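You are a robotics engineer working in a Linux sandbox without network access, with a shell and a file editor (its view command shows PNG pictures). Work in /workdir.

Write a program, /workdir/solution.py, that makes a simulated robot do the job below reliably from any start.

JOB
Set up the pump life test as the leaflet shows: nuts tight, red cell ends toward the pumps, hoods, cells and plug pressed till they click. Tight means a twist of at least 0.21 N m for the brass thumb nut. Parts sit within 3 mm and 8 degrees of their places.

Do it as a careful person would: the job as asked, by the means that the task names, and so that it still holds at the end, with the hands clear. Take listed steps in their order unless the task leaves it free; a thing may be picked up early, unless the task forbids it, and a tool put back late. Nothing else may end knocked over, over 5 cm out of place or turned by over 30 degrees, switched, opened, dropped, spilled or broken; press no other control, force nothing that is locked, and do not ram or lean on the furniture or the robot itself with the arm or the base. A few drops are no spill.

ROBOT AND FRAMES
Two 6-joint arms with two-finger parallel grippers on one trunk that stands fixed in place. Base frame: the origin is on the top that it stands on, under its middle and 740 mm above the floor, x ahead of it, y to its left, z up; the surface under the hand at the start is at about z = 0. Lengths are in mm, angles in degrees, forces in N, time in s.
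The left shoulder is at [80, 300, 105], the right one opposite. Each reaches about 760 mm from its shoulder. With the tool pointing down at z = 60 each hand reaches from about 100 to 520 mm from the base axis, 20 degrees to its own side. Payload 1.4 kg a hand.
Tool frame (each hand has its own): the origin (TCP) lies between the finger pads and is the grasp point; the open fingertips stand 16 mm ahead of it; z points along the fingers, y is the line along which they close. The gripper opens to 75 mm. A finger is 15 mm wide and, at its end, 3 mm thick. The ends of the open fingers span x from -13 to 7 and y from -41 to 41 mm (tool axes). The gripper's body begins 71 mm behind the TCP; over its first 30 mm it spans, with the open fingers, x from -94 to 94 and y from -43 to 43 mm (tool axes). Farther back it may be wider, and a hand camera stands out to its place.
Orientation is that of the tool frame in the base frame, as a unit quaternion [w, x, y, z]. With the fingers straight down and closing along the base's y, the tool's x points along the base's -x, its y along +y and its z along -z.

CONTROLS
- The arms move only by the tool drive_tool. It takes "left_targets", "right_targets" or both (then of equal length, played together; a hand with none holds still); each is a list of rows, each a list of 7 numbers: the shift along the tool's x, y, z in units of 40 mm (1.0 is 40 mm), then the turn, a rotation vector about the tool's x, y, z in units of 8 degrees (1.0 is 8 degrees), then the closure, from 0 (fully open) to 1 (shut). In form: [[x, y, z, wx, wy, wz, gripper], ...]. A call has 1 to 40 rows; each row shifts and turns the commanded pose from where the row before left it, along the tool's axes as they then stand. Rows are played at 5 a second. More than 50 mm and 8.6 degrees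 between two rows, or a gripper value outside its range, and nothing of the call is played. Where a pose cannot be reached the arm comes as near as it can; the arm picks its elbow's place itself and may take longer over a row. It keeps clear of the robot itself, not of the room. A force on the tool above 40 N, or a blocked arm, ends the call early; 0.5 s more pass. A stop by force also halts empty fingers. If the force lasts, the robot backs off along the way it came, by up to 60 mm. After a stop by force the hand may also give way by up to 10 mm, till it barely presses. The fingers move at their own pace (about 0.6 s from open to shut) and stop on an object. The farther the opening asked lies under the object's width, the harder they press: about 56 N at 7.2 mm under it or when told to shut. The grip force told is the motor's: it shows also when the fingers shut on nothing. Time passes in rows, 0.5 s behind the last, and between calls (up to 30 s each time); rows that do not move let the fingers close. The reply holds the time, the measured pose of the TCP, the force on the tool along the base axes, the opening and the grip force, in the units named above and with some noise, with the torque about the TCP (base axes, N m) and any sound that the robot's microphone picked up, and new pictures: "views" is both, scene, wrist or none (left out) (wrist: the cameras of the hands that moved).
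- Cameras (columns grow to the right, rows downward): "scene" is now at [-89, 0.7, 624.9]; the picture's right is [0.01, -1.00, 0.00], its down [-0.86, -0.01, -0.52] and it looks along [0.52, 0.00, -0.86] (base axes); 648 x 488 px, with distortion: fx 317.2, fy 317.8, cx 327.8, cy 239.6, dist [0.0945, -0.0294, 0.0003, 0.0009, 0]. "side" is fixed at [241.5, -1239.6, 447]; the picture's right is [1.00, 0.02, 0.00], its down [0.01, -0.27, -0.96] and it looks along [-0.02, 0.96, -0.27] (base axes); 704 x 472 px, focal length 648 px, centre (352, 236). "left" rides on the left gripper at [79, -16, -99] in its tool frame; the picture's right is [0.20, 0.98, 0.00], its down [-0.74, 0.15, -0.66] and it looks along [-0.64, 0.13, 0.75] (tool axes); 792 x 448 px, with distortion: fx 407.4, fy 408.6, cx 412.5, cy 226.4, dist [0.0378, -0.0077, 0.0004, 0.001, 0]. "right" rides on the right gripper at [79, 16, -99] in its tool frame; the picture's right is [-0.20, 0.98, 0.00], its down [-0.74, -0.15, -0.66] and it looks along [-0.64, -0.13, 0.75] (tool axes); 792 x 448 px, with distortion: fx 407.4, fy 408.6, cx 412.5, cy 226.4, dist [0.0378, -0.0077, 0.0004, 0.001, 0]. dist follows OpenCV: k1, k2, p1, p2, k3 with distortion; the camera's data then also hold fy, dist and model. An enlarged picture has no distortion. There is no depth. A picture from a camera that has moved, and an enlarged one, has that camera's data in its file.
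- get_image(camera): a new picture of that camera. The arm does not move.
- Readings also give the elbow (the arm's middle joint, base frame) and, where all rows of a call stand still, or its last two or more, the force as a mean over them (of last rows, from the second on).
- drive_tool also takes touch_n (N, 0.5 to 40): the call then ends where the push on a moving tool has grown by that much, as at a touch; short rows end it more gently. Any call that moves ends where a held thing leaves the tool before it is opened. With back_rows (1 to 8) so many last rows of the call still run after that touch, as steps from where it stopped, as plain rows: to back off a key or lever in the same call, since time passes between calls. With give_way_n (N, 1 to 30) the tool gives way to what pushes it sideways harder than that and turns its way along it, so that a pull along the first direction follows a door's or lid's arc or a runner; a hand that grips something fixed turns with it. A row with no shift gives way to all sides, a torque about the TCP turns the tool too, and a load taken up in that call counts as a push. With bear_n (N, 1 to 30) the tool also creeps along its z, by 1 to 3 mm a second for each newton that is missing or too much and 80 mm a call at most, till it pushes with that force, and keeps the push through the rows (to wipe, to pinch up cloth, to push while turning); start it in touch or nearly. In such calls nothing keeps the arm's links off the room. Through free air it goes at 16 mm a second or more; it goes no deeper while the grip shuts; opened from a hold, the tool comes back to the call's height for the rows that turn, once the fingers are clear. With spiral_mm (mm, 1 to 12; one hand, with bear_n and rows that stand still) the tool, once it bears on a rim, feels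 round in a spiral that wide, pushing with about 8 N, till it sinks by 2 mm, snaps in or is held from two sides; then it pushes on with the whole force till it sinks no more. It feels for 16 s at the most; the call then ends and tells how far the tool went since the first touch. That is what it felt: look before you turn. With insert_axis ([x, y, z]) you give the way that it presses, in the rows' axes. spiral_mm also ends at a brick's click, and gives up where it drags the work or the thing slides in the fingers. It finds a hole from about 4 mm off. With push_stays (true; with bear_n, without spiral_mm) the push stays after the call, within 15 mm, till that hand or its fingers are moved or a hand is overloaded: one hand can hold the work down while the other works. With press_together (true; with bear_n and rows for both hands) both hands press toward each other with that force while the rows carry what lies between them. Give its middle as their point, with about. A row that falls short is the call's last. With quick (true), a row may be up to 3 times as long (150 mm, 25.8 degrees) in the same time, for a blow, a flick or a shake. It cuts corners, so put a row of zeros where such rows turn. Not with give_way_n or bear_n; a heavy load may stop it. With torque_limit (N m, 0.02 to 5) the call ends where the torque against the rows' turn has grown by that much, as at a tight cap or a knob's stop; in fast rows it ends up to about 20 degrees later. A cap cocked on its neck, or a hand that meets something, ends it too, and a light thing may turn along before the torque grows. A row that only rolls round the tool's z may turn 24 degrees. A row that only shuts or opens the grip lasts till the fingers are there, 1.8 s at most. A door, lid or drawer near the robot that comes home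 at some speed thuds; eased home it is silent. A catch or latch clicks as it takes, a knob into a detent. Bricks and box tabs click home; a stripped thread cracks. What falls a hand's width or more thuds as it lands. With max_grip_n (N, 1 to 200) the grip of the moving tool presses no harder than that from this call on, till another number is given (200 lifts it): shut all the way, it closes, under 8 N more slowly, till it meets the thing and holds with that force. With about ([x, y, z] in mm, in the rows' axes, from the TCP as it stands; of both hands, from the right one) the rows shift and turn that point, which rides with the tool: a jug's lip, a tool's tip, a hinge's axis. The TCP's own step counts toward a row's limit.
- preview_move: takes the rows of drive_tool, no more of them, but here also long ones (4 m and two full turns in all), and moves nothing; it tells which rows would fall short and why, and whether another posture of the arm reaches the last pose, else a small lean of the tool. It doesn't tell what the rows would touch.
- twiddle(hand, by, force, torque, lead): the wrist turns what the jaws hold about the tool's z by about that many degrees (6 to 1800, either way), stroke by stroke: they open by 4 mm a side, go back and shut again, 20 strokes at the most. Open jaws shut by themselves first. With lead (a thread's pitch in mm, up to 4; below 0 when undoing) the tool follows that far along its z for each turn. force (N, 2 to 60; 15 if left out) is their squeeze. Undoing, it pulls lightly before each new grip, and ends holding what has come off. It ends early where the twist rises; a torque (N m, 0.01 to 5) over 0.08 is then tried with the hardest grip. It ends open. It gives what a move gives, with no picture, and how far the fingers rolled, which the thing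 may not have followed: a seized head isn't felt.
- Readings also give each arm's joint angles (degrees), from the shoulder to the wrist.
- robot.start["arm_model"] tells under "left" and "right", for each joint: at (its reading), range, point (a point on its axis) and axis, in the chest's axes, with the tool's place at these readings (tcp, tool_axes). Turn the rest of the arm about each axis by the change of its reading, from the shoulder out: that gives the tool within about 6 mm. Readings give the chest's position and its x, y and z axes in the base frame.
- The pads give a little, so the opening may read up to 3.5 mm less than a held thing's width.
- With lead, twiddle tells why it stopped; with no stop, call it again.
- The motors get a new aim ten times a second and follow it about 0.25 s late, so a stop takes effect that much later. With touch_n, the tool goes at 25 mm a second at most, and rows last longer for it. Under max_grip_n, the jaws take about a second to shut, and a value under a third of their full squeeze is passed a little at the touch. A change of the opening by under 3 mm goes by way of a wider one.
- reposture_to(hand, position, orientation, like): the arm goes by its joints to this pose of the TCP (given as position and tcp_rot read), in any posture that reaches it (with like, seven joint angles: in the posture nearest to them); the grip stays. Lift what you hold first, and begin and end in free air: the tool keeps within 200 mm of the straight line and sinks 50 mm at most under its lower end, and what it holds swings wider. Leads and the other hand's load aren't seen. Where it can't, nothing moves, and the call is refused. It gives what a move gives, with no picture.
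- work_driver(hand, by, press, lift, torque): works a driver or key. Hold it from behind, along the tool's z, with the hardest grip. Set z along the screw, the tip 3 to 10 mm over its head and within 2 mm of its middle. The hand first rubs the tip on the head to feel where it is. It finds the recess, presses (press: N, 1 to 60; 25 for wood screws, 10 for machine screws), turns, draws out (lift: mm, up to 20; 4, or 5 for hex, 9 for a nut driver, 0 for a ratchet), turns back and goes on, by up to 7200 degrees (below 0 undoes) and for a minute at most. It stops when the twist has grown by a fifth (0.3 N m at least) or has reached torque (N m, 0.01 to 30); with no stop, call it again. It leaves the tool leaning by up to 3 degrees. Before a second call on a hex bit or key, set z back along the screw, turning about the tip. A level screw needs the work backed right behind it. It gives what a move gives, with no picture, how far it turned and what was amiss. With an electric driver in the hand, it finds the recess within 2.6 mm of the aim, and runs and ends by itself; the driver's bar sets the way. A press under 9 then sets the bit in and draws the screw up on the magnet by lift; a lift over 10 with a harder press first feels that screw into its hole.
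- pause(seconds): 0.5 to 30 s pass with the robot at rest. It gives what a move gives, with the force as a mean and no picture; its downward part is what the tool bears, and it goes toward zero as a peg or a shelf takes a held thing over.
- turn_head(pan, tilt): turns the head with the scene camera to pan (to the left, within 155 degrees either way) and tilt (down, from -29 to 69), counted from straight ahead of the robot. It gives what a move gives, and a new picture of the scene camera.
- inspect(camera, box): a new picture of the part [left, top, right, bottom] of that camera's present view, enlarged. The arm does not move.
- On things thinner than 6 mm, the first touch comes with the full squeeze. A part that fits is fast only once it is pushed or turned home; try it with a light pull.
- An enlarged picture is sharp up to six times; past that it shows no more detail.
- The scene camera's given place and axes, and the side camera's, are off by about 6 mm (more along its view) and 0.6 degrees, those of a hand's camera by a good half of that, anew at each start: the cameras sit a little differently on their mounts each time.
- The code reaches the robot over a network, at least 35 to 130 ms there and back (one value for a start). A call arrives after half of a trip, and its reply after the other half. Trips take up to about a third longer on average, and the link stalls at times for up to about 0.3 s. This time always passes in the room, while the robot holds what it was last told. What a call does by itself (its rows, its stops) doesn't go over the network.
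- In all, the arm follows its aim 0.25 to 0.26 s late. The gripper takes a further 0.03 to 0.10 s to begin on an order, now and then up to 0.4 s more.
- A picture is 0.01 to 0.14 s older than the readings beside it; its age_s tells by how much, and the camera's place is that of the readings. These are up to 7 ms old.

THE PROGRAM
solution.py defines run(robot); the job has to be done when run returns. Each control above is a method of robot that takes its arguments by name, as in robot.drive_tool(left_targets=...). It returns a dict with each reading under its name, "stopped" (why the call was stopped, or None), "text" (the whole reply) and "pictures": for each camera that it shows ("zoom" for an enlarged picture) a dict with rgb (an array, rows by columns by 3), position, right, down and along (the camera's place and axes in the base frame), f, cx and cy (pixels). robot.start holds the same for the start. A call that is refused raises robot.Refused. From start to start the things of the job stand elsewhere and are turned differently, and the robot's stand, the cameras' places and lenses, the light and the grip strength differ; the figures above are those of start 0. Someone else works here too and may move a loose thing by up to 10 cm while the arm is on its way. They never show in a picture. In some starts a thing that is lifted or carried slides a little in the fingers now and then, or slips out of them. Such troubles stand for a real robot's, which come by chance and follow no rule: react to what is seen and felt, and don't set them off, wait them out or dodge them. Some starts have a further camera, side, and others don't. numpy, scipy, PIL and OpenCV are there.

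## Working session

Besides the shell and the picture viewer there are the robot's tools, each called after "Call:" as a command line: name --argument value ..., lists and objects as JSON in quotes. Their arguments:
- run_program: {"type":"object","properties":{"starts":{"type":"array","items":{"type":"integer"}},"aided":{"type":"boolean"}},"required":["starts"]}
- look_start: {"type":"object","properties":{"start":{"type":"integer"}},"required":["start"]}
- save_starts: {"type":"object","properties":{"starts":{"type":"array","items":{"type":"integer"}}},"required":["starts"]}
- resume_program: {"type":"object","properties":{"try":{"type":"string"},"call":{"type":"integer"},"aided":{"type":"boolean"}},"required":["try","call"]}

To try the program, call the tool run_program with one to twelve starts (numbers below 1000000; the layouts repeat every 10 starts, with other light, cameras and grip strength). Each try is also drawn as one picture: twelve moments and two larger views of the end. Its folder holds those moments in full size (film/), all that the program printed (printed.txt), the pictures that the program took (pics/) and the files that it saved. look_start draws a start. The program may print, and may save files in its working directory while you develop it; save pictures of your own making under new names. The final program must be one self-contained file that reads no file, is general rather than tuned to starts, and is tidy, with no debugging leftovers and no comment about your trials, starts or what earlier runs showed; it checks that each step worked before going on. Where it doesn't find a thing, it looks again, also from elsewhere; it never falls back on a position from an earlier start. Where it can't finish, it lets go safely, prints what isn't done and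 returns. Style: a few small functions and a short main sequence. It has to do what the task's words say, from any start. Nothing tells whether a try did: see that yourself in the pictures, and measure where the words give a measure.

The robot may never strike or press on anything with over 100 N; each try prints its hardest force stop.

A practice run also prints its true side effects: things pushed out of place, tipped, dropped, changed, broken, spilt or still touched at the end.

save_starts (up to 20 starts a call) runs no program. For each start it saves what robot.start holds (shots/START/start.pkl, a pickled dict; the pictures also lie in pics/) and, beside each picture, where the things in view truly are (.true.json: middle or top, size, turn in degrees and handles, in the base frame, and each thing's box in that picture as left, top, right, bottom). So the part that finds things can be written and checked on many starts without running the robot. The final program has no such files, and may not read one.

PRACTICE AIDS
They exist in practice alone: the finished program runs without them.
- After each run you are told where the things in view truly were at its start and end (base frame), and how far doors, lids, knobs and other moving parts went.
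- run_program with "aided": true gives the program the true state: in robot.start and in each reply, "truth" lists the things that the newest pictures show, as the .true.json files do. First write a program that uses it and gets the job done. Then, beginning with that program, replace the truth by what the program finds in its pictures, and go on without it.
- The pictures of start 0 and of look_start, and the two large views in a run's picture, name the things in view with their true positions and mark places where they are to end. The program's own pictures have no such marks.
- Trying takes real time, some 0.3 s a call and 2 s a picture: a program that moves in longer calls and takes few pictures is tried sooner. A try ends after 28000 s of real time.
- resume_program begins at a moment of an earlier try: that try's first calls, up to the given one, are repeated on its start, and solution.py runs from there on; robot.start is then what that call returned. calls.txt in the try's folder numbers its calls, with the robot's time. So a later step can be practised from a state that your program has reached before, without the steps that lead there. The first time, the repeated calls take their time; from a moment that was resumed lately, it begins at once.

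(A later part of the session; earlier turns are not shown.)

Call:
run_program --starts '[200,201,202,203,204,205,206,207,208,209,210,211]'

```text
start 200: the program crashed; ended at 99 s after 63 calls; force stops 0; side effects: none; picture: runs/014_start200/film.png
truly, at the start (base frame, mm): clamp bar middle [470.0, -3.0, 20.0], turned -89.0 degrees; contact socket middle [166.0, 268.0, 13.0], turned -88.0 degrees; green-banded pump middle [390.0, 275.0, 55.0], turned -90.0 degrees; contact socket middle [151.0, 137.0, 13.0], turned -119.0 degrees; green-banded pump middle [450.0, 275.0, 55.0], turned -20.0 degrees; contact socket middle [300.0, 299.0, 13.0], turned -96.0 degrees; green-banded pump middle [390.0, 215.0, 55.0], turned 50.0 degrees; contact socket middle [294.0, 186.0, 13.0], turned -80.0 degrees; green-banded pump middle [450.0, 215.0, 55.0], turned 120.0 degrees; blue battery cell middle [450.0, -198.0, 13.0], turned -90.0 degrees; mist hood middle [119.0, -139.0, 25.0], turned -59.0 degrees; blue battery cell middle [450.0, -244.0, 13.0], turned 90.0 degrees; mist hood middle [174.0, -175.0, 25.0], turned -73.0 degrees; blue battery cell middle [450.0, -290.0, 13.0], turned 90.0 degrees; mist hood middle [288.0, -196.0, 25.0], turned -112.0 degrees; blue battery cell middle [450.0, -336.0, 13.0], turned -90.0 degrees
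truly, at the end (base frame, mm): clamp bar middle [470.0, -3.0, 20.0], turned -89.0 degrees; contact socket middle [166.0, 268.0, 13.0], turned -88.0 degrees; green-banded pump middle [390.0, 275.0, 55.0], turned -90.0 degrees; contact socket middle [151.0, 137.0, 13.0], turned -119.0 degrees; green-banded pump middle [450.0, 275.0, 55.0], turned -20.0 degrees; contact socket middle [300.0, 299.0, 13.0], turned -96.0 degrees; green-banded pump middle [390.0, 215.0, 55.0], turned 50.0 degrees; contact socket middle [294.0, 186.0, 13.0], turned -80.0 degrees; green-banded pump middle [450.0, 215.0, 55.0], turned 120.0 degrees; blue battery cell middle [450.0, -198.0, 13.0], turned -90.0 degrees; mist hood middle [119.0, -139.0, 25.0], turned -59.0 degrees; blue battery cell middle [450.0, -244.0, 13.0], turned 90.0 degrees; mist hood middle [174.0, -175.0, 25.0], turned -73.0 degrees; blue battery cell middle [450.0, -290.0, 13.0], turned 90.0 degrees; mist hood middle [288.0, -196.0, 25.0], turned -112.0 degrees; blue battery cell middle [450.0, -336.0, 13.0], turned -90.0 degrees
Traceback (most recent call last):
  File "solution.py", line 1404, in run
    try: _run(_Counting(robot))
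         ~~~~^^^^^^^^^^^^^^^^^^
  File "solution.py", line 1367, in run
    fit_all(kind, arms, bench)
    ~~~~~~~^^^^^^^^^^^^^^^^^^^
  File "solution.py", line 1335, in fit_all
    checkpoint(arms, bench)  #DEV
    ~~~~~~~~~~^^^^^^^^^^^^^
  File "solution.py", line 1411, in checkpoint
    arms=[dict(errors=a.model.errors, a={k: getattr(a, k) for k in ('balance', 'drift', 'opening', 'aim', 'slack', 'droop')}) for a in arms])
                                            ~~~~~~~^^^^^^
AttributeError: 'Arm' object has no attribute 'droop'. Did you mean: 'room'?

start 201: the program crashed; ended at 96 s after 63 calls; force stops 0; side effects: none; picture: runs/014_start201/film.png
truly, at the start (base frame, mm): clamp bar middle [420.0, 45.0, 20.0], turned -90.0 degrees; contact socket middle [137.0, 330.0, 13.0], turned -82.0 degrees; green-banded pump middle [340.0, 325.0, 55.0], turned -90.0 degrees; contact socket middle [131.0, 213.0, 13.0], turned -100.0 degrees; green-banded pump middle [400.0, 325.0, 55.0], turned -20.0 degrees; contact socket middle [194.0, 246.0, 13.0], turned -68.0 degrees; green-banded pump middle [340.0, 265.0, 55.0], turned 50.0 degrees; contact socket middle [267.0, 269.0, 13.0], turned -95.0 degrees; green-banded pump middle [400.0, 265.0, 55.0], turned 120.0 degrees; blue battery cell middle [400.0, -148.0, 13.0], turned -90.0 degrees; mist hood middle [148.0, -124.0, 25.0], turned -82.0 degrees; blue battery cell middle [400.0, -194.0, 13.0], turned 90.0 degrees; mist hood middle [151.0, -254.0, 25.0], turned -53.0 degrees; blue battery cell middle [403.0, -255.0, 13.0], turned 90.0 degrees; mist hood middle [154.0, -180.0, 25.0], turned -86.0 degrees; blue battery cell middle [400.0, -286.0, 13.0], turned -90.0 degrees
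truly, at the end (base frame, mm): clamp bar middle [420.0, 45.0, 20.0], turned -90.0 degrees; contact socket middle [137.0, 330.0, 13.0], turned -82.0 degrees; green-banded pump middle [340.0, 325.0, 55.0], turned -90.0 degrees; contact socket middle [131.0, 213.0, 13.0], turned -100.0 degrees; green-banded pump middle [400.0, 325.0, 55.0], turned -20.0 degrees; contact socket middle [194.0, 246.0, 13.0], turned -68.0 degrees; green-banded pump middle [340.0, 265.0, 55.0], turned 50.0 degrees; contact socket middle [267.0, 269.0, 13.0], turned -95.0 degrees; green-banded pump middle [400.0, 265.0, 55.0], turned 120.0 degrees; blue battery cell middle [400.0, -148.0, 13.0], turned -90.0 degrees; mist hood middle [148.0, -124.0, 25.0], turned -82.0 degrees; blue battery cell middle [400.0, -194.0, 13.0], turned 90.0 degrees; mist hood middle [151.0, -254.0, 25.0], turned -53.0 degrees; blue battery cell middle [403.0, -255.0, 13.0], turned 90.0 degrees; mist hood middle [154.0, -180.0, 25.0], turned -86.0 degrees; blue battery cell middle [400.0, -286.0, 13.0], turned -90.0 degrees
Traceback (most recent call last):
  File "solution.py", line 1404, in run
    try: _run(_Counting(robot))
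         ~~~~^^^^^^^^^^^^^^^^^^
  File "solution.py", line 1367, in run
    fit_all(kind, arms, bench)
    ~~~~~~~^^^^^^^^^^^^^^^^^^^
  File "solution.py", line 1335, in fit_all
    checkpoint(arms, bench)  #DEV
    ~~~~~~~~~~^^^^^^^^^^^^^
  File "solution.py", line 1411, in checkpoint
    arms=[dict(errors=a.model.errors, a={k: getattr(a, k) for k in ('balance', 'drift', 'opening', 'aim', 'slack', 'droop')}) for a in arms])
                                            ~~~~~~~^^^^^^
AttributeError: 'Arm' object has no attribute 'droop'. Did you mean: 'room'?

start 202: the program crashed; ended at 94 s after 63 calls; force stops 0; side effects: none; picture: runs/014_start202/film.png
truly, at the start (base frame, mm): clamp bar middle [470.0, -5.0, 20.0], turned -90.0 degrees; contact socket middle [150.0, 241.0, 13.0], turned -88.0 degrees; green-banded pump middle [390.0, 275.0, 55.0], turned -90.0 degrees; contact socket middle [156.0, 110.0, 13.0], turned -78.0 degrees; green-banded pump middle [450.0, 275.0, 55.0], turned -20.0 degrees; contact socket middle [277.0, 271.0, 13.0], turned -68.0 degrees; green-banded pump middle [390.0, 215.0, 55.0], turned 50.0 degrees; contact socket middle [291.0, 204.0, 13.0], turned -85.0 degrees; green-banded pump middle [450.0, 215.0, 55.0], turned 120.0 degrees; blue battery cell middle [450.0, -198.0, 13.0], turned -90.0 degrees; mist hood middle [181.0, -186.0, 25.0], turned -56.0 degrees; blue battery cell middle [450.0, -244.0, 13.0], turned 90.0 degrees; mist hood middle [238.0, -269.0, 25.0], turned -76.0 degrees; blue battery cell middle [457.0, -275.0, 13.0], turned 90.0 degrees; mist hood middle [351.0, -194.0, 25.0], turned -92.0 degrees; blue battery cell middle [439.0, -336.0, 13.0], turned -91.0 degrees
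truly, at the end (base frame, mm): clamp bar middle [470.0, -5.0, 20.0], turned -90.0 degrees; contact socket middle [150.0, 241.0, 13.0], turned -88.0 degrees; green-banded pump middle [390.0, 275.0, 55.0], turned -90.0 degrees; contact socket middle [156.0, 110.0, 13.0], turned -78.0 degrees; green-banded pump middle [450.0, 275.0, 55.0], turned -20.0 degrees; contact socket middle [277.0, 271.0, 13.0], turned -68.0 degrees; green-banded pump middle [390.0, 215.0, 55.0], turned 50.0 degrees; contact socket middle [291.0, 204.0, 13.0], turned -85.0 degrees; green-banded pump middle [450.0, 215.0, 55.0], turned 120.0 degrees; blue battery cell middle [450.0, -198.0, 13.0], turned -90.0 degrees; mist hood middle [181.0, -186.0, 25.0], turned -56.0 degrees; blue battery cell middle [450.0, -244.0, 13.0], turned 90.0 degrees; mist hood middle [238.0, -269.0, 25.0], turned -76.0 degrees; blue battery cell middle [457.0, -275.0, 13.0], turned 90.0 degrees; mist hood middle [351.0, -194.0, 25.0], turned -92.0 degrees; blue battery cell middle [439.0, -336.0, 13.0], turned -91.0 degrees
Traceback (most recent call last):
  File "solution.py", line 1404, in run
    try: _run(_Counting(robot))
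         ~~~~^^^^^^^^^^^^^^^^^^
  File "solution.py", line 1367, in run
    fit_all(kind, arms, bench)
    ~~~~~~~^^^^^^^^^^^^^^^^^^^
  File "solution.py", line 1335, in fit_all
    checkpoint(arms, bench)  #DEV
    ~~~~~~~~~~^^^^^^^^^^^^^
  File "solution.py", line 1411, in checkpoint
    arms=[dict(errors=a.model.errors, a={k: getattr(a, k) for k in ('balance', 'drift', 'opening', 'aim', 'slack', 'droop')}) for a in arms])
                                            ~~~~~~~^^^^^^
AttributeError: 'Arm' object has no attribute 'droop'. Did you mean: 'room'?

start 203: the program crashed; ended at 99 s after 63 calls; force stops 0; side effects: none; picture: runs/014_start203/film.png
truly, at the start (base frame, mm): clamp bar middle [473.0, -3.0, 20.0], turned -90.0 degrees; contact socket middle [155.0, 184.0, 13.0], turned -80.0 degrees; green-banded pump middle [390.0, 275.0, 55.0], turned -90.0 degrees; contact socket middle [154.0, 97.0, 13.0], turned -81.0 degrees; green-banded pump middle [450.0, 275.0, 55.0], turned -20.0 degrees; contact socket middle [196.0, 301.0, 13.0], turned -113.0 degrees; green-banded pump middle [390.0, 215.0, 55.0], turned 50.0 degrees; contact socket middle [236.0, 228.0, 13.0], turned -100.0 degrees; green-banded pump middle [450.0, 215.0, 55.0], turned 120.0 degrees; blue battery cell middle [450.0, -198.0, 13.0], turned -90.0 degrees; mist hood middle [155.0, -158.0, 25.0], turned -51.0 degrees; blue battery cell middle [437.0, -259.0, 13.0], turned 89.0 degrees; mist hood middle [245.0, -293.0, 25.0], turned -64.0 degrees; blue battery cell middle [450.0, -290.0, 13.0], turned 90.0 degrees; mist hood middle [378.0, -214.0, 25.0], turned -86.0 degrees; blue battery cell middle [450.0, -336.0, 13.0], turned -90.0 degrees
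truly, at the end (base frame, mm): clamp bar middle [473.0, -3.0, 20.0], turned -90.0 degrees; contact socket middle [155.0, 184.0, 13.0], turned -80.0 degrees; green-banded pump middle [390.0, 275.0, 55.0], turned -90.0 degrees; contact socket middle [154.0, 97.0, 13.0], turned -81.0 degrees; green-banded pump middle [450.0, 275.0, 55.0], turned -20.0 degrees; contact socket middle [196.0, 301.0, 13.0], turned -113.0 degrees; green-banded pump middle [390.0, 215.0, 55.0], turned 50.0 degrees; contact socket middle [236.0, 228.0, 13.0], turned -100.0 degrees; green-banded pump middle [450.0, 215.0, 55.0], turned 120.0 degrees; blue battery cell middle [450.0, -198.0, 13.0], turned -90.0 degrees; mist hood middle [155.0, -158.0, 25.0], turned -51.0 degrees; blue battery cell middle [437.0, -259.0, 13.0], turned 89.0 degrees; mist hood middle [245.0, -293.0, 25.0], turned -64.0 degrees; blue battery cell middle [450.0, -290.0, 13.0], turned 90.0 degrees; mist hood middle [378.0, -214.0, 25.0], turned -86.0 degrees; blue battery cell middle [450.0, -336.0, 13.0], turned -90.0 degrees
Traceback (most recent call last):
  File "solution.py", line 1404, in run
    try: _run(_Counting(robot))
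         ~~~~^^^^^^^^^^^^^^^^^^
  File "solution.py", line 1367, in run
    fit_all(kind, arms, bench)
    ~~~~~~~^^^^^^^^^^^^^^^^^^^
  File "solution.py", line 1335, in fit_all
    checkpoint(arms, bench)  #DEV
    ~~~~~~~~~~^^^^^^^^^^^^^
  File "solution.py", line 1411, in checkpoint
    arms=[dict(errors=a.model.errors, a={k: getattr(a, k) for k in ('balance', 'drift', 'opening', 'aim', 'slack', 'droop')}) for a in arms])
                                            ~~~~~~~^^^^^^
AttributeError: 'Arm' object has no attribute 'droop'. Did you mean: 'room'?

start 204: the program crashed; ended at 93 s after 63 calls; force stops 0; side effects: none; picture: runs/014_start204/film.png
truly, at the start (base frame, mm): clamp bar middle [420.0, 45.0, 20.0], turned -90.0 degrees; contact socket middle [200.0, 329.0, 13.0], turned -85.0 degrees; green-banded pump middle [340.0, 325.0, 55.0], turned -90.0 degrees; contact socket middle [115.0, 199.0, 13.0], turned -104.0 degrees; green-banded pump middle [400.0, 325.0, 55.0], turned -20.0 degrees; contact socket middle [198.0, 267.0, 13.0], turned -125.0 degrees; green-banded pump middle [340.0, 265.0, 55.0], turned 50.0 degrees; contact socket middle [273.0, 301.0, 13.0], turned -91.0 degrees; green-banded pump middle [400.0, 265.0, 55.0], turned 120.0 degrees; blue battery cell middle [400.0, -148.0, 13.0], turned -90.0 degrees; mist hood middle [104.0, -43.0, 25.0], turned -104.0 degrees; blue battery cell middle [400.0, -194.0, 13.0], turned 90.0 degrees; mist hood middle [90.0, -123.0, 25.0], turned -95.0 degrees; blue battery cell middle [400.0, -240.0, 13.0], turned 90.0 degrees; mist hood middle [181.0, -149.0, 25.0], turned -62.0 degrees; blue battery cell middle [399.0, -286.0, 13.0], turned -91.0 degrees
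truly, at the end (base frame, mm): clamp bar middle [420.0, 45.0, 20.0], turned -90.0 degrees; contact socket middle [200.0, 329.0, 13.0], turned -85.0 degrees; green-banded pump middle [340.0, 325.0, 55.0], turned -90.0 degrees; contact socket middle [115.0, 199.0, 13.0], turned -104.0 degrees; green-banded pump middle [400.0, 325.0, 55.0], turned -20.0 degrees; contact socket middle [198.0, 267.0, 13.0], turned -125.0 degrees; green-banded pump middle [340.0, 265.0, 55.0], turned 50.0 degrees; contact socket middle [273.0, 301.0, 13.0], turned -91.0 degrees; green-banded pump middle [400.0, 265.0, 55.0], turned 120.0 degrees; blue battery cell middle [400.0, -148.0, 13.0], turned -90.0 degrees; mist hood middle [104.0, -43.0, 25.0], turned -104.0 degrees; blue battery cell middle [400.0, -194.0, 13.0], turned 90.0 degrees; mist hood middle [90.0, -123.0, 25.0], turned -95.0 degrees; blue battery cell middle [400.0, -240.0, 13.0], turned 90.0 degrees; mist hood middle [181.0, -149.0, 25.0], turned -62.0 degrees; blue battery cell middle [399.0, -286.0, 13.0], turned -91.0 degrees
Traceback (most recent call last):
  File "solution.py", line 1404, in run
    try: _run(_Counting(robot))
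         ~~~~^^^^^^^^^^^^^^^^^^
  File "solution.py", line 1367, in run
    fit_all(kind, arms, bench)
    ~~~~~~~^^^^^^^^^^^^^^^^^^^
  File "solution.py", line 1335, in fit_all
    checkpoint(arms, bench)  #DEV
    ~~~~~~~~~~^^^^^^^^^^^^^
  File "solution.py", line 1411, in checkpoint
    arms=[dict(errors=a.model.errors, a={k: getattr(a, k) for k in ('balance', 'drift', 'opening', 'aim', 'slack', 'droop')}) for a in arms])
                                            ~~~~~~~^^^^^^
AttributeError: 'Arm' object has no attribute 'droop'. Did you mean: 'room'?

start 205: the program crashed; ended at 95 s after 63 calls; force stops 0; side effects: none; picture: runs/014_start205/film.png
truly, at the start (base frame, mm): clamp bar middle [470.0, 45.0, 20.0], turned -90.0 degrees; contact socket middle [154.0, 260.0, 13.0], turned -80.0 degrees; green-banded pump middle [390.0, 325.0, 55.0], turned -90.0 degrees; contact socket middle [178.0, 147.0, 13.0], turned -76.0 degrees; green-banded pump middle [450.0, 325.0, 55.0], turned -20.0 degrees; contact socket middle [222.0, 313.0, 13.0], turned -51.0 degrees; green-banded pump middle [390.0, 265.0, 55.0], turned 50.0 degrees; contact socket middle [294.0, 294.0, 13.0], turned -68.0 degrees; green-banded pump middle [450.0, 265.0, 55.0], turned 120.0 degrees; blue battery cell middle [450.0, -148.0, 13.0], turned -90.0 degrees; mist hood middle [109.0, -60.0, 25.0], turned -58.0 degrees; blue battery cell middle [451.0, -213.0, 13.0], turned 90.0 degrees; mist hood middle [127.0, -223.0, 25.0], turned -59.0 degrees; blue battery cell middle [450.0, -240.0, 13.0], turned 90.0 degrees; mist hood middle [360.0, -166.0, 25.0], turned -68.0 degrees; blue battery cell middle [450.0, -286.0, 13.0], turned -90.0 degrees
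truly, at the end (base frame, mm): clamp bar middle [470.0, 45.0, 20.0], turned -90.0 degrees; contact socket middle [154.0, 260.0, 13.0], turned -80.0 degrees; green-banded pump middle [390.0, 325.0, 55.0], turned -90.0 degrees; contact socket middle [178.0, 147.0, 13.0], turned -76.0 degrees; green-banded pump middle [450.0, 325.0, 55.0], turned -20.0 degrees; contact socket middle [222.0, 313.0, 13.0], turned -51.0 degrees; green-banded pump middle [390.0, 265.0, 55.0], turned 50.0 degrees; contact socket middle [294.0, 294.0, 13.0], turned -68.0 degrees; green-banded pump middle [450.0, 265.0, 55.0], turned 120.0 degrees; blue battery cell middle [450.0, -148.0, 13.0], turned -90.0 degrees; mist hood middle [109.0, -60.0, 25.0], turned -58.0 degrees; blue battery cell middle [451.0, -213.0, 13.0], turned 90.0 degrees; mist hood middle [127.0, -223.0, 25.0], turned -59.0 degrees; blue battery cell middle [450.0, -240.0, 13.0], turned 90.0 degrees; mist hood middle [360.0, -166.0, 25.0], turned -68.0 degrees; blue battery cell middle [450.0, -286.0, 13.0], turned -90.0 degrees
Traceback (most recent call last):
  File "solution.py", line 1404, in run
    try: _run(_Counting(robot))
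         ~~~~^^^^^^^^^^^^^^^^^^
  File "solution.py", line 1367, in run
    fit_all(kind, arms, bench)
    ~~~~~~~^^^^^^^^^^^^^^^^^^^
  File "solution.py", line 1335, in fit_all
    checkpoint(arms, bench)  #DEV
    ~~~~~~~~~~^^^^^^^^^^^^^
  File "solution.py", line 1411, in checkpoint
    arms=[dict(errors=a.model.errors, a={k: getattr(a, k) for k in ('balance', 'drift', 'opening', 'aim', 'slack', 'droop')}) for a in arms])
                                            ~~~~~~~^^^^^^
AttributeError: 'Arm' object has no attribute 'droop'. Did you mean: 'room'?

start 206: the program crashed; ended at 100 s after 63 calls; force stops 0; side effects: none; picture: runs/014_start206/film.png
truly, at the start (base frame, mm): clamp bar middle [470.0, -5.0, 20.0], turned -90.0 degrees; contact socket middle [165.0, 239.0, 13.0], turned -95.0 degrees; green-banded pump middle [390.0, 275.0, 55.0], turned -90.0 degrees; contact socket middle [115.0, 79.0, 13.0], turned -99.0 degrees; green-banded pump middle [450.0, 275.0, 55.0], turned -20.0 degrees; contact socket middle [234.0, 282.0, 13.0], turned -62.0 degrees; green-banded pump middle [390.0, 215.0, 55.0], turned 50.0 degrees; contact socket middle [260.0, 195.0, 13.0], turned -126.0 degrees; green-banded pump middle [450.0, 215.0, 55.0], turned 120.0 degrees; blue battery cell middle [450.0, -198.0, 13.0], turned -90.0 degrees; mist hood middle [163.0, -139.0, 25.0], turned -107.0 degrees; blue battery cell middle [450.0, -244.0, 13.0], turned 90.0 degrees; mist hood middle [119.0, -206.0, 25.0], turned -96.0 degrees; blue battery cell middle [450.0, -305.0, 13.0], turned 90.0 degrees; mist hood middle [238.0, -231.0, 25.0], turned -85.0 degrees; blue battery cell middle [450.0, -336.0, 13.0], turned -90.0 degrees
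truly, at the end (base frame, mm): clamp bar middle [470.0, -5.0, 20.0], turned -90.0 degrees; contact socket middle [165.0, 239.0, 13.0], turned -95.0 degrees; green-banded pump middle [390.0, 275.0, 55.0], turned -90.0 degrees; contact socket middle [115.0, 79.0, 13.0], turned -99.0 degrees; green-banded pump middle [450.0, 275.0, 55.0], turned -20.0 degrees; contact socket middle [234.0, 282.0, 13.0], turned -62.0 degrees; green-banded pump middle [390.0, 215.0, 55.0], turned 50.0 degrees; contact socket middle [260.0, 195.0, 13.0], turned -126.0 degrees; green-banded pump middle [450.0, 215.0, 55.0], turned 120.0 degrees; blue battery cell middle [450.0, -198.0, 13.0], turned -90.0 degrees; mist hood middle [163.0, -139.0, 25.0], turned -107.0 degrees; blue battery cell middle [450.0, -244.0, 13.0], turned 90.0 degrees; mist hood middle [119.0, -206.0, 25.0], turned -96.0 degrees; blue battery cell middle [450.0, -305.0, 13.0], turned 90.0 degrees; mist hood middle [238.0, -231.0, 25.0], turned -85.0 degrees; blue battery cell middle [450.0, -336.0, 13.0], turned -90.0 degrees
Traceback (most recent call last):
  File "solution.py", line 1404, in run
    try: _run(_Counting(robot))
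         ~~~~^^^^^^^^^^^^^^^^^^
  File "solution.py", line 1367, in run
    fit_all(kind, arms, bench)
    ~~~~~~~^^^^^^^^^^^^^^^^^^^
  File "solution.py", line 1335, in fit_all
    checkpoint(arms, bench)  #DEV
    ~~~~~~~~~~^^^^^^^^^^^^^
  File "solution.py", line 1411, in checkpoint
    arms=[dict(errors=a.model.errors, a={k: getattr(a, k) for k in ('balance', 'drift', 'opening', 'aim', 'slack', 'droop')}) for a in arms])
                                            ~~~~~~~^^^^^^
AttributeError: 'Arm' object has no attribute 'droop'. Did you mean: 'room'?

start 207: the program crashed; ended at 95 s after 63 calls; force stops 0; side effects: none; picture: runs/014_start207/film.png
truly, at the start (base frame, mm): clamp bar middle [470.0, -5.0, 20.0], turned -90.0 degrees; contact socket middle [168.0, 270.0, 13.0], turned -96.0 degrees; green-banded pump middle [390.0, 275.0, 55.0], turned -90.0 degrees; contact socket middle [177.0, 146.0, 13.0], turned -78.0 degrees; green-banded pump middle [450.0, 275.0, 55.0], turned -20.0 degrees; contact socket middle [222.0, 250.0, 13.0], turned -79.0 degrees; green-banded pump middle [390.0, 215.0, 55.0], turned 50.0 degrees; contact socket middle [294.0, 246.0, 13.0], turned -72.0 degrees; green-banded pump middle [450.0, 215.0, 55.0], turned 120.0 degrees; blue battery cell middle [450.0, -198.0, 13.0], turned -90.0 degrees; mist hood middle [138.0, -160.0, 25.0], turned -110.0 degrees; blue battery cell middle [450.0, -244.0, 13.0], turned 90.0 degrees; mist hood middle [226.0, -219.0, 25.0], turned -98.0 degrees; blue battery cell middle [450.0, -290.0, 13.0], turned 90.0 degrees; mist hood middle [284.0, -222.0, 25.0], turned -102.0 degrees; blue battery cell middle [450.0, -336.0, 13.0], turned -90.0 degrees
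truly, at the end (base frame, mm): clamp bar middle [470.0, -5.0, 20.0], turned -90.0 degrees; contact socket middle [168.0, 270.0, 13.0], turned -96.0 degrees; green-banded pump middle [390.0, 275.0, 55.0], turned -90.0 degrees; contact socket middle [177.0, 146.0, 13.0], turned -78.0 degrees; green-banded pump middle [450.0, 275.0, 55.0], turned -20.0 degrees; contact socket middle [222.0, 250.0, 13.0], turned -79.0 degrees; green-banded pump middle [390.0, 215.0, 55.0], turned 50.0 degrees; contact socket middle [294.0, 246.0, 13.0], turned -72.0 degrees; green-banded pump middle [450.0, 215.0, 55.0], turned 120.0 degrees; blue battery cell middle [450.0, -198.0, 13.0], turned -90.0 degrees; mist hood middle [138.0, -160.0, 25.0], turned -110.0 degrees; blue battery cell middle [450.0, -244.0, 13.0], turned 90.0 degrees; mist hood middle [226.0, -219.0, 25.0], turned -98.0 degrees; blue battery cell middle [450.0, -290.0, 13.0], turned 90.0 degrees; mist hood middle [284.0, -222.0, 25.0], turned -102.0 degrees; blue battery cell middle [450.0, -336.0, 13.0], turned -90.0 degrees
Traceback (most recent call last):
  File "solution.py", line 1404, in run
    try: _run(_Counting(robot))
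         ~~~~^^^^^^^^^^^^^^^^^^
  File "solution.py", line 1367, in run
    fit_all(kind, arms, bench)
    ~~~~~~~^^^^^^^^^^^^^^^^^^^
  File "solution.py", line 1335, in fit_all
    checkpoint(arms, bench)  #DEV
    ~~~~~~~~~~^^^^^^^^^^^^^
  File "solution.py", line 1411, in checkpoint
    arms=[dict(errors=a.model.errors, a={k: getattr(a, k) for k in ('balance', 'drift', 'opening', 'aim', 'slack', 'droop')}) for a in arms])
                                            ~~~~~~~^^^^^^
AttributeError: 'Arm' object has no attribute 'droop'. Did you mean: 'room'?

start 208: the program crashed; ended at 95 s after 63 calls; force stops 0; side effects: none; picture: runs/014_start208/film.png
truly, at the start (base frame, mm): clamp bar middle [470.0, -5.0, 20.0], turned -90.0 degrees; contact socket middle [150.0, 264.0, 13.0], turned -109.0 degrees; green-banded pump middle [390.0, 275.0, 55.0], turned -90.0 degrees; contact socket middle [219.0, 189.0, 13.0], turned -82.0 degrees; green-banded pump middle [450.0, 275.0, 55.0], turned -20.0 degrees; contact socket middle [293.0, 276.0, 13.0], turned -98.0 degrees; green-banded pump middle [390.0, 215.0, 55.0], turned 50.0 degrees; contact socket middle [321.0, 211.0, 13.0], turned -77.0 degrees; green-banded pump middle [450.0, 215.0, 55.0], turned 120.0 degrees; blue battery cell middle [450.0, -198.0, 13.0], turned -90.0 degrees; mist hood middle [198.0, -207.0, 25.0], turned -117.0 degrees; blue battery cell middle [450.0, -244.0, 13.0], turned 90.0 degrees; mist hood middle [345.0, -325.0, 25.0], turned -62.0 degrees; blue battery cell middle [450.0, -290.0, 13.0], turned 90.0 degrees; mist hood middle [272.0, -223.0, 25.0], turned -97.0 degrees; blue battery cell middle [450.0, -336.0, 13.0], turned -90.0 degrees
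truly, at the end (base frame, mm): clamp bar middle [470.0, -5.0, 20.0], turned -90.0 degrees; contact socket middle [150.0, 264.0, 13.0], turned -109.0 degrees; green-banded pump middle [390.0, 275.0, 55.0], turned -90.0 degrees; contact socket middle [219.0, 189.0, 13.0], turned -82.0 degrees; green-banded pump middle [450.0, 275.0, 55.0], turned -20.0 degrees; contact socket middle [293.0, 276.0, 13.0], turned -98.0 degrees; green-banded pump middle [390.0, 215.0, 55.0], turned 50.0 degrees; contact socket middle [321.0, 211.0, 13.0], turned -77.0 degrees; green-banded pump middle [450.0, 215.0, 55.0], turned 120.0 degrees; blue battery cell middle [450.0, -198.0, 13.0], turned -90.0 degrees; mist hood middle [198.0, -207.0, 25.0], turned -117.0 degrees; blue battery cell middle [450.0, -244.0, 13.0], turned 90.0 degrees; mist hood middle [345.0, -325.0, 25.0], turned -62.0 degrees; blue battery cell middle [450.0, -290.0, 13.0], turned 90.0 degrees; mist hood middle [272.0, -223.0, 25.0], turned -97.0 degrees; blue battery cell middle [450.0, -336.0, 13.0], turned -90.0 degrees
Traceback (most recent call last):
  File "solution.py", line 1404, in run
    try: _run(_Counting(robot))
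         ~~~~^^^^^^^^^^^^^^^^^^
  File "solution.py", line 1367, in run
    fit_all(kind, arms, bench)
    ~~~~~~~^^^^^^^^^^^^^^^^^^^
  File "solution.py", line 1335, in fit_all
    checkpoint(arms, bench)  #DEV
    ~~~~~~~~~~^^^^^^^^^^^^^
  File "solution.py", line 1411, in checkpoint
    arms=[dict(errors=a.model.errors, a={k: getattr(a, k) for k in ('balance', 'drift', 'opening', 'aim', 'slack', 'droop')}) for a in arms])
                                            ~~~~~~~^^^^^^
AttributeError: 'Arm' object has no attribute 'droop'. Did you mean: 'room'?

start 209: the program crashed; ended at 94 s after 63 calls; force stops 0; side effects: none; picture: runs/014_start209/film.png
truly, at the start (base frame, mm): clamp bar middle [470.0, -5.0, 20.0], turned -90.0 degrees; contact socket middle [305.0, 333.0, 13.0], turned -81.0 degrees; green-banded pump middle [390.0, 275.0, 55.0], turned -90.0 degrees; contact socket middle [253.0, 195.0, 13.0], turned -67.0 degrees; green-banded pump middle [450.0, 275.0, 55.0], turned -20.0 degrees; contact socket middle [249.0, 300.0, 13.0], turned -108.0 degrees; green-banded pump middle [390.0, 215.0, 55.0], turned 50.0 degrees; contact socket middle [185.0, 210.0, 13.0], turned -54.0 degrees; green-banded pump middle [450.0, 215.0, 55.0], turned 120.0 degrees; blue battery cell middle [450.0, -198.0, 13.0], turned -90.0 degrees; mist hood middle [184.0, -155.0, 25.0], turned -104.0 degrees; blue battery cell middle [450.0, -244.0, 13.0], turned 90.0 degrees; mist hood middle [245.0, -215.0, 25.0], turned -106.0 degrees; blue battery cell middle [450.0, -290.0, 13.0], turned 90.0 degrees; mist hood middle [300.0, -213.0, 25.0], turned -73.0 degrees; blue battery cell middle [450.0, -336.0, 13.0], turned -90.0 degrees
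truly, at the end (base frame, mm): clamp bar middle [470.0, -5.0, 20.0], turned -90.0 degrees; contact socket middle [305.0, 333.0, 13.0], turned -81.0 degrees; green-banded pump middle [390.0, 275.0, 55.0], turned -90.0 degrees; contact socket middle [253.0, 195.0, 13.0], turned -67.0 degrees; green-banded pump middle [450.0, 275.0, 55.0], turned -20.0 degrees; contact socket middle [249.0, 300.0, 13.0], turned -108.0 degrees; green-banded pump middle [390.0, 215.0, 55.0], turned 50.0 degrees; contact socket middle [185.0, 210.0, 13.0], turned -54.0 degrees; green-banded pump middle [450.0, 215.0, 55.0], turned 120.0 degrees; blue battery cell middle [450.0, -198.0, 13.0], turned -90.0 degrees; mist hood middle [184.0, -155.0, 25.0], turned -104.0 degrees; blue battery cell middle [450.0, -244.0, 13.0], turned 90.0 degrees; mist hood middle [245.0, -215.0, 25.0], turned -106.0 degrees; blue battery cell middle [450.0, -290.0, 13.0], turned 90.0 degrees; mist hood middle [300.0, -213.0, 25.0], turned -73.0 degrees; blue battery cell middle [450.0, -336.0, 13.0], turned -90.0 degrees
Traceback (most recent call last):
  File "solution.py", line 1404, in run
    try: _run(_Counting(robot))
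         ~~~~^^^^^^^^^^^^^^^^^^
  File "solution.py", line 1367, in run
    fit_all(kind, arms, bench)
    ~~~~~~~^^^^^^^^^^^^^^^^^^^
  File "solution.py", line 1335, in fit_all
    checkpoint(arms, bench)  #DEV
    ~~~~~~~~~~^^^^^^^^^^^^^
  File "solution.py", line 1411, in checkpoint
    arms=[dict(errors=a.model.errors, a={k: getattr(a, k) for k in ('balance', 'drift', 'opening', 'aim', 'slack', 'droop')}) for a in arms])
                                            ~~~~~~~^^^^^^
AttributeError: 'Arm' object has no attribute 'droop'. Did you mean: 'room'?

start 210: the program crashed; ended at 99 s after 63 calls; force stops 0; side effects: none; picture: runs/014_start210/film.png
truly, at the start (base frame, mm): clamp bar middle [470.0, -3.0, 20.0], turned -89.0 degrees; contact socket middle [166.0, 268.0, 13.0], turned -88.0 degrees; green-banded pump middle [390.0, 275.0, 55.0], turned -90.0 degrees; contact socket middle [151.0, 137.0, 13.0], turned -119.0 degrees; green-banded pump middle [450.0, 275.0, 55.0], turned -20.0 degrees; contact socket middle [300.0, 299.0, 13.0], turned -96.0 degrees; green-banded pump middle [390.0, 215.0, 55.0], turned 50.0 degrees; contact socket middle [294.0, 186.0, 13.0], turned -80.0 degrees; green-banded pump middle [450.0, 215.0, 55.0], turned 120.0 degrees; blue battery cell middle [450.0, -198.0, 13.0], turned -90.0 degrees; mist hood middle [119.0, -139.0, 25.0], turned -59.0 degrees; blue battery cell middle [450.0, -244.0, 13.0], turned 90.0 degrees; mist hood middle [174.0, -175.0, 25.0], turned -73.0 degrees; blue battery cell middle [450.0, -290.0, 13.0], turned 90.0 degrees; mist hood middle [288.0, -196.0, 25.0], turned -112.0 degrees; blue battery cell middle [450.0, -336.0, 13.0], turned -90.0 degrees
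truly, at the end (base frame, mm): clamp bar middle [470.0, -3.0, 20.0], turned -89.0 degrees; contact socket middle [166.0, 268.0, 13.0], turned -88.0 degrees; green-banded pump middle [390.0, 275.0, 55.0], turned -90.0 degrees; contact socket middle [151.0, 137.0, 13.0], turned -119.0 degrees; green-banded pump middle [450.0, 275.0, 55.0], turned -20.0 degrees; contact socket middle [300.0, 299.0, 13.0], turned -96.0 degrees; green-banded pump middle [390.0, 215.0, 55.0], turned 50.0 degrees; contact socket middle [294.0, 186.0, 13.0], turned -80.0 degrees; green-banded pump middle [450.0, 215.0, 55.0], turned 120.0 degrees; blue battery cell middle [450.0, -198.0, 13.0], turned -90.0 degrees; mist hood middle [119.0, -139.0, 25.0], turned -59.0 degrees; blue battery cell middle [450.0, -244.0, 13.0], turned 90.0 degrees; mist hood middle [174.0, -175.0, 25.0], turned -73.0 degrees; blue battery cell middle [450.0, -290.0, 13.0], turned 90.0 degrees; mist hood middle [288.0, -196.0, 25.0], turned -112.0 degrees; blue battery cell middle [450.0, -336.0, 13.0], turned -90.0 degrees
Traceback (most recent call last):
  File "solution.py", line 1404, in run
    try: _run(_Counting(robot))
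         ~~~~^^^^^^^^^^^^^^^^^^
  File "solution.py", line 1367, in run
    fit_all(kind, arms, bench)
    ~~~~~~~^^^^^^^^^^^^^^^^^^^
  File "solution.py", line 1335, in fit_all
    checkpoint(arms, bench)  #DEV
    ~~~~~~~~~~^^^^^^^^^^^^^
  File "solution.py", line 1411, in checkpoint
    arms=[dict(errors=a.model.errors, a={k: getattr(a, k) for k in ('balance', 'drift', 'opening', 'aim', 'slack', 'droop')}) for a in arms])
                                            ~~~~~~~^^^^^^
AttributeError: 'Arm' object has no attribute 'droop'. Did you mean: 'room'?

start 211: the program crashed; ended at 92 s after 63 calls; force stops 0; side effects: none; picture: runs/014_start211/film.png
truly, at the start (base frame, mm): clamp bar middle [420.0, 45.0, 20.0], turned -90.0 degrees; contact socket middle [137.0, 330.0, 13.0], turned -82.0 degrees; green-banded pump middle [340.0, 325.0, 55.0], turned -90.0 degrees; contact socket middle [131.0, 213.0, 13.0], turned -100.0 degrees; green-banded pump middle [400.0, 325.0, 55.0], turned -20.0 degrees; contact socket middle [194.0, 246.0, 13.0], turned -68.0 degrees; green-banded pump middle [340.0, 265.0, 55.0], turned 50.0 degrees; contact socket middle [267.0, 269.0, 13.0], turned -95.0 degrees; green-banded pump middle [400.0, 265.0, 55.0], turned 120.0 degrees; blue battery cell middle [400.0, -148.0, 13.0], turned -90.0 degrees; mist hood middle [148.0, -124.0, 25.0], turned -82.0 degrees; blue battery cell middle [400.0, -194.0, 13.0], turned 90.0 degrees; mist hood middle [151.0, -254.0, 25.0], turned -53.0 degrees; blue battery cell middle [403.0, -255.0, 13.0], turned 90.0 degrees; mist hood middle [154.0, -180.0, 25.0], turned -86.0 degrees; blue battery cell middle [400.0, -286.0, 13.0], turned -90.0 degrees
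truly, at the end (base frame, mm): clamp bar middle [420.0, 45.0, 20.0], turned -90.0 degrees; contact socket middle [137.0, 330.0, 13.0], turned -82.0 degrees; green-banded pump middle [340.0, 325.0, 55.0], turned -90.0 degrees; contact socket middle [131.0, 213.0, 13.0], turned -100.0 degrees; green-banded pump middle [400.0, 325.0, 55.0], turned -20.0 degrees; contact socket middle [194.0, 246.0, 13.0], turned -68.0 degrees; green-banded pump middle [340.0, 265.0, 55.0], turned 50.0 degrees; contact socket middle [267.0, 269.0, 13.0], turned -95.0 degrees; green-banded pump middle [400.0, 265.0, 55.0], turned 120.0 degrees; blue battery cell middle [400.0, -148.0, 13.0], turned -90.0 degrees; mist hood middle [148.0, -124.0, 25.0], turned -82.0 degrees; blue battery cell middle [400.0, -194.0, 13.0], turned 90.0 degrees; mist hood middle [151.0, -254.0, 25.0], turned -53.0 degrees; blue battery cell middle [403.0, -255.0, 13.0], turned 90.0 degrees; mist hood middle [154.0, -180.0, 25.0], turned -86.0 degrees; blue battery cell middle [400.0, -286.0, 13.0], turned -90.0 degrees
Traceback (most recent call last):
  File "solution.py", line 1404, in run
    try: _run(_Counting(robot))
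         ~~~~^^^^^^^^^^^^^^^^^^
  File "solution.py", line 1367, in run
    fit_all(kind, arms, bench)
    ~~~~~~~^^^^^^^^^^^^^^^^^^^
  File "solution.py", line 1335, in fit_all
    checkpoint(arms, bench)  #DEV
    ~~~~~~~~~~^^^^^^^^^^^^^
  File "solution.py", line 1411, in checkpoint
    arms=[dict(errors=a.model.errors, a={k: getattr(a, k) for k in ('balance', 'drift', 'opening', 'aim', 'slack', 'droop')}) for a in arms])
                                            ~~~~~~~^^^^^^
AttributeError: 'Arm' object has no attribute 'droop'. Did you mean: 'room'?
```

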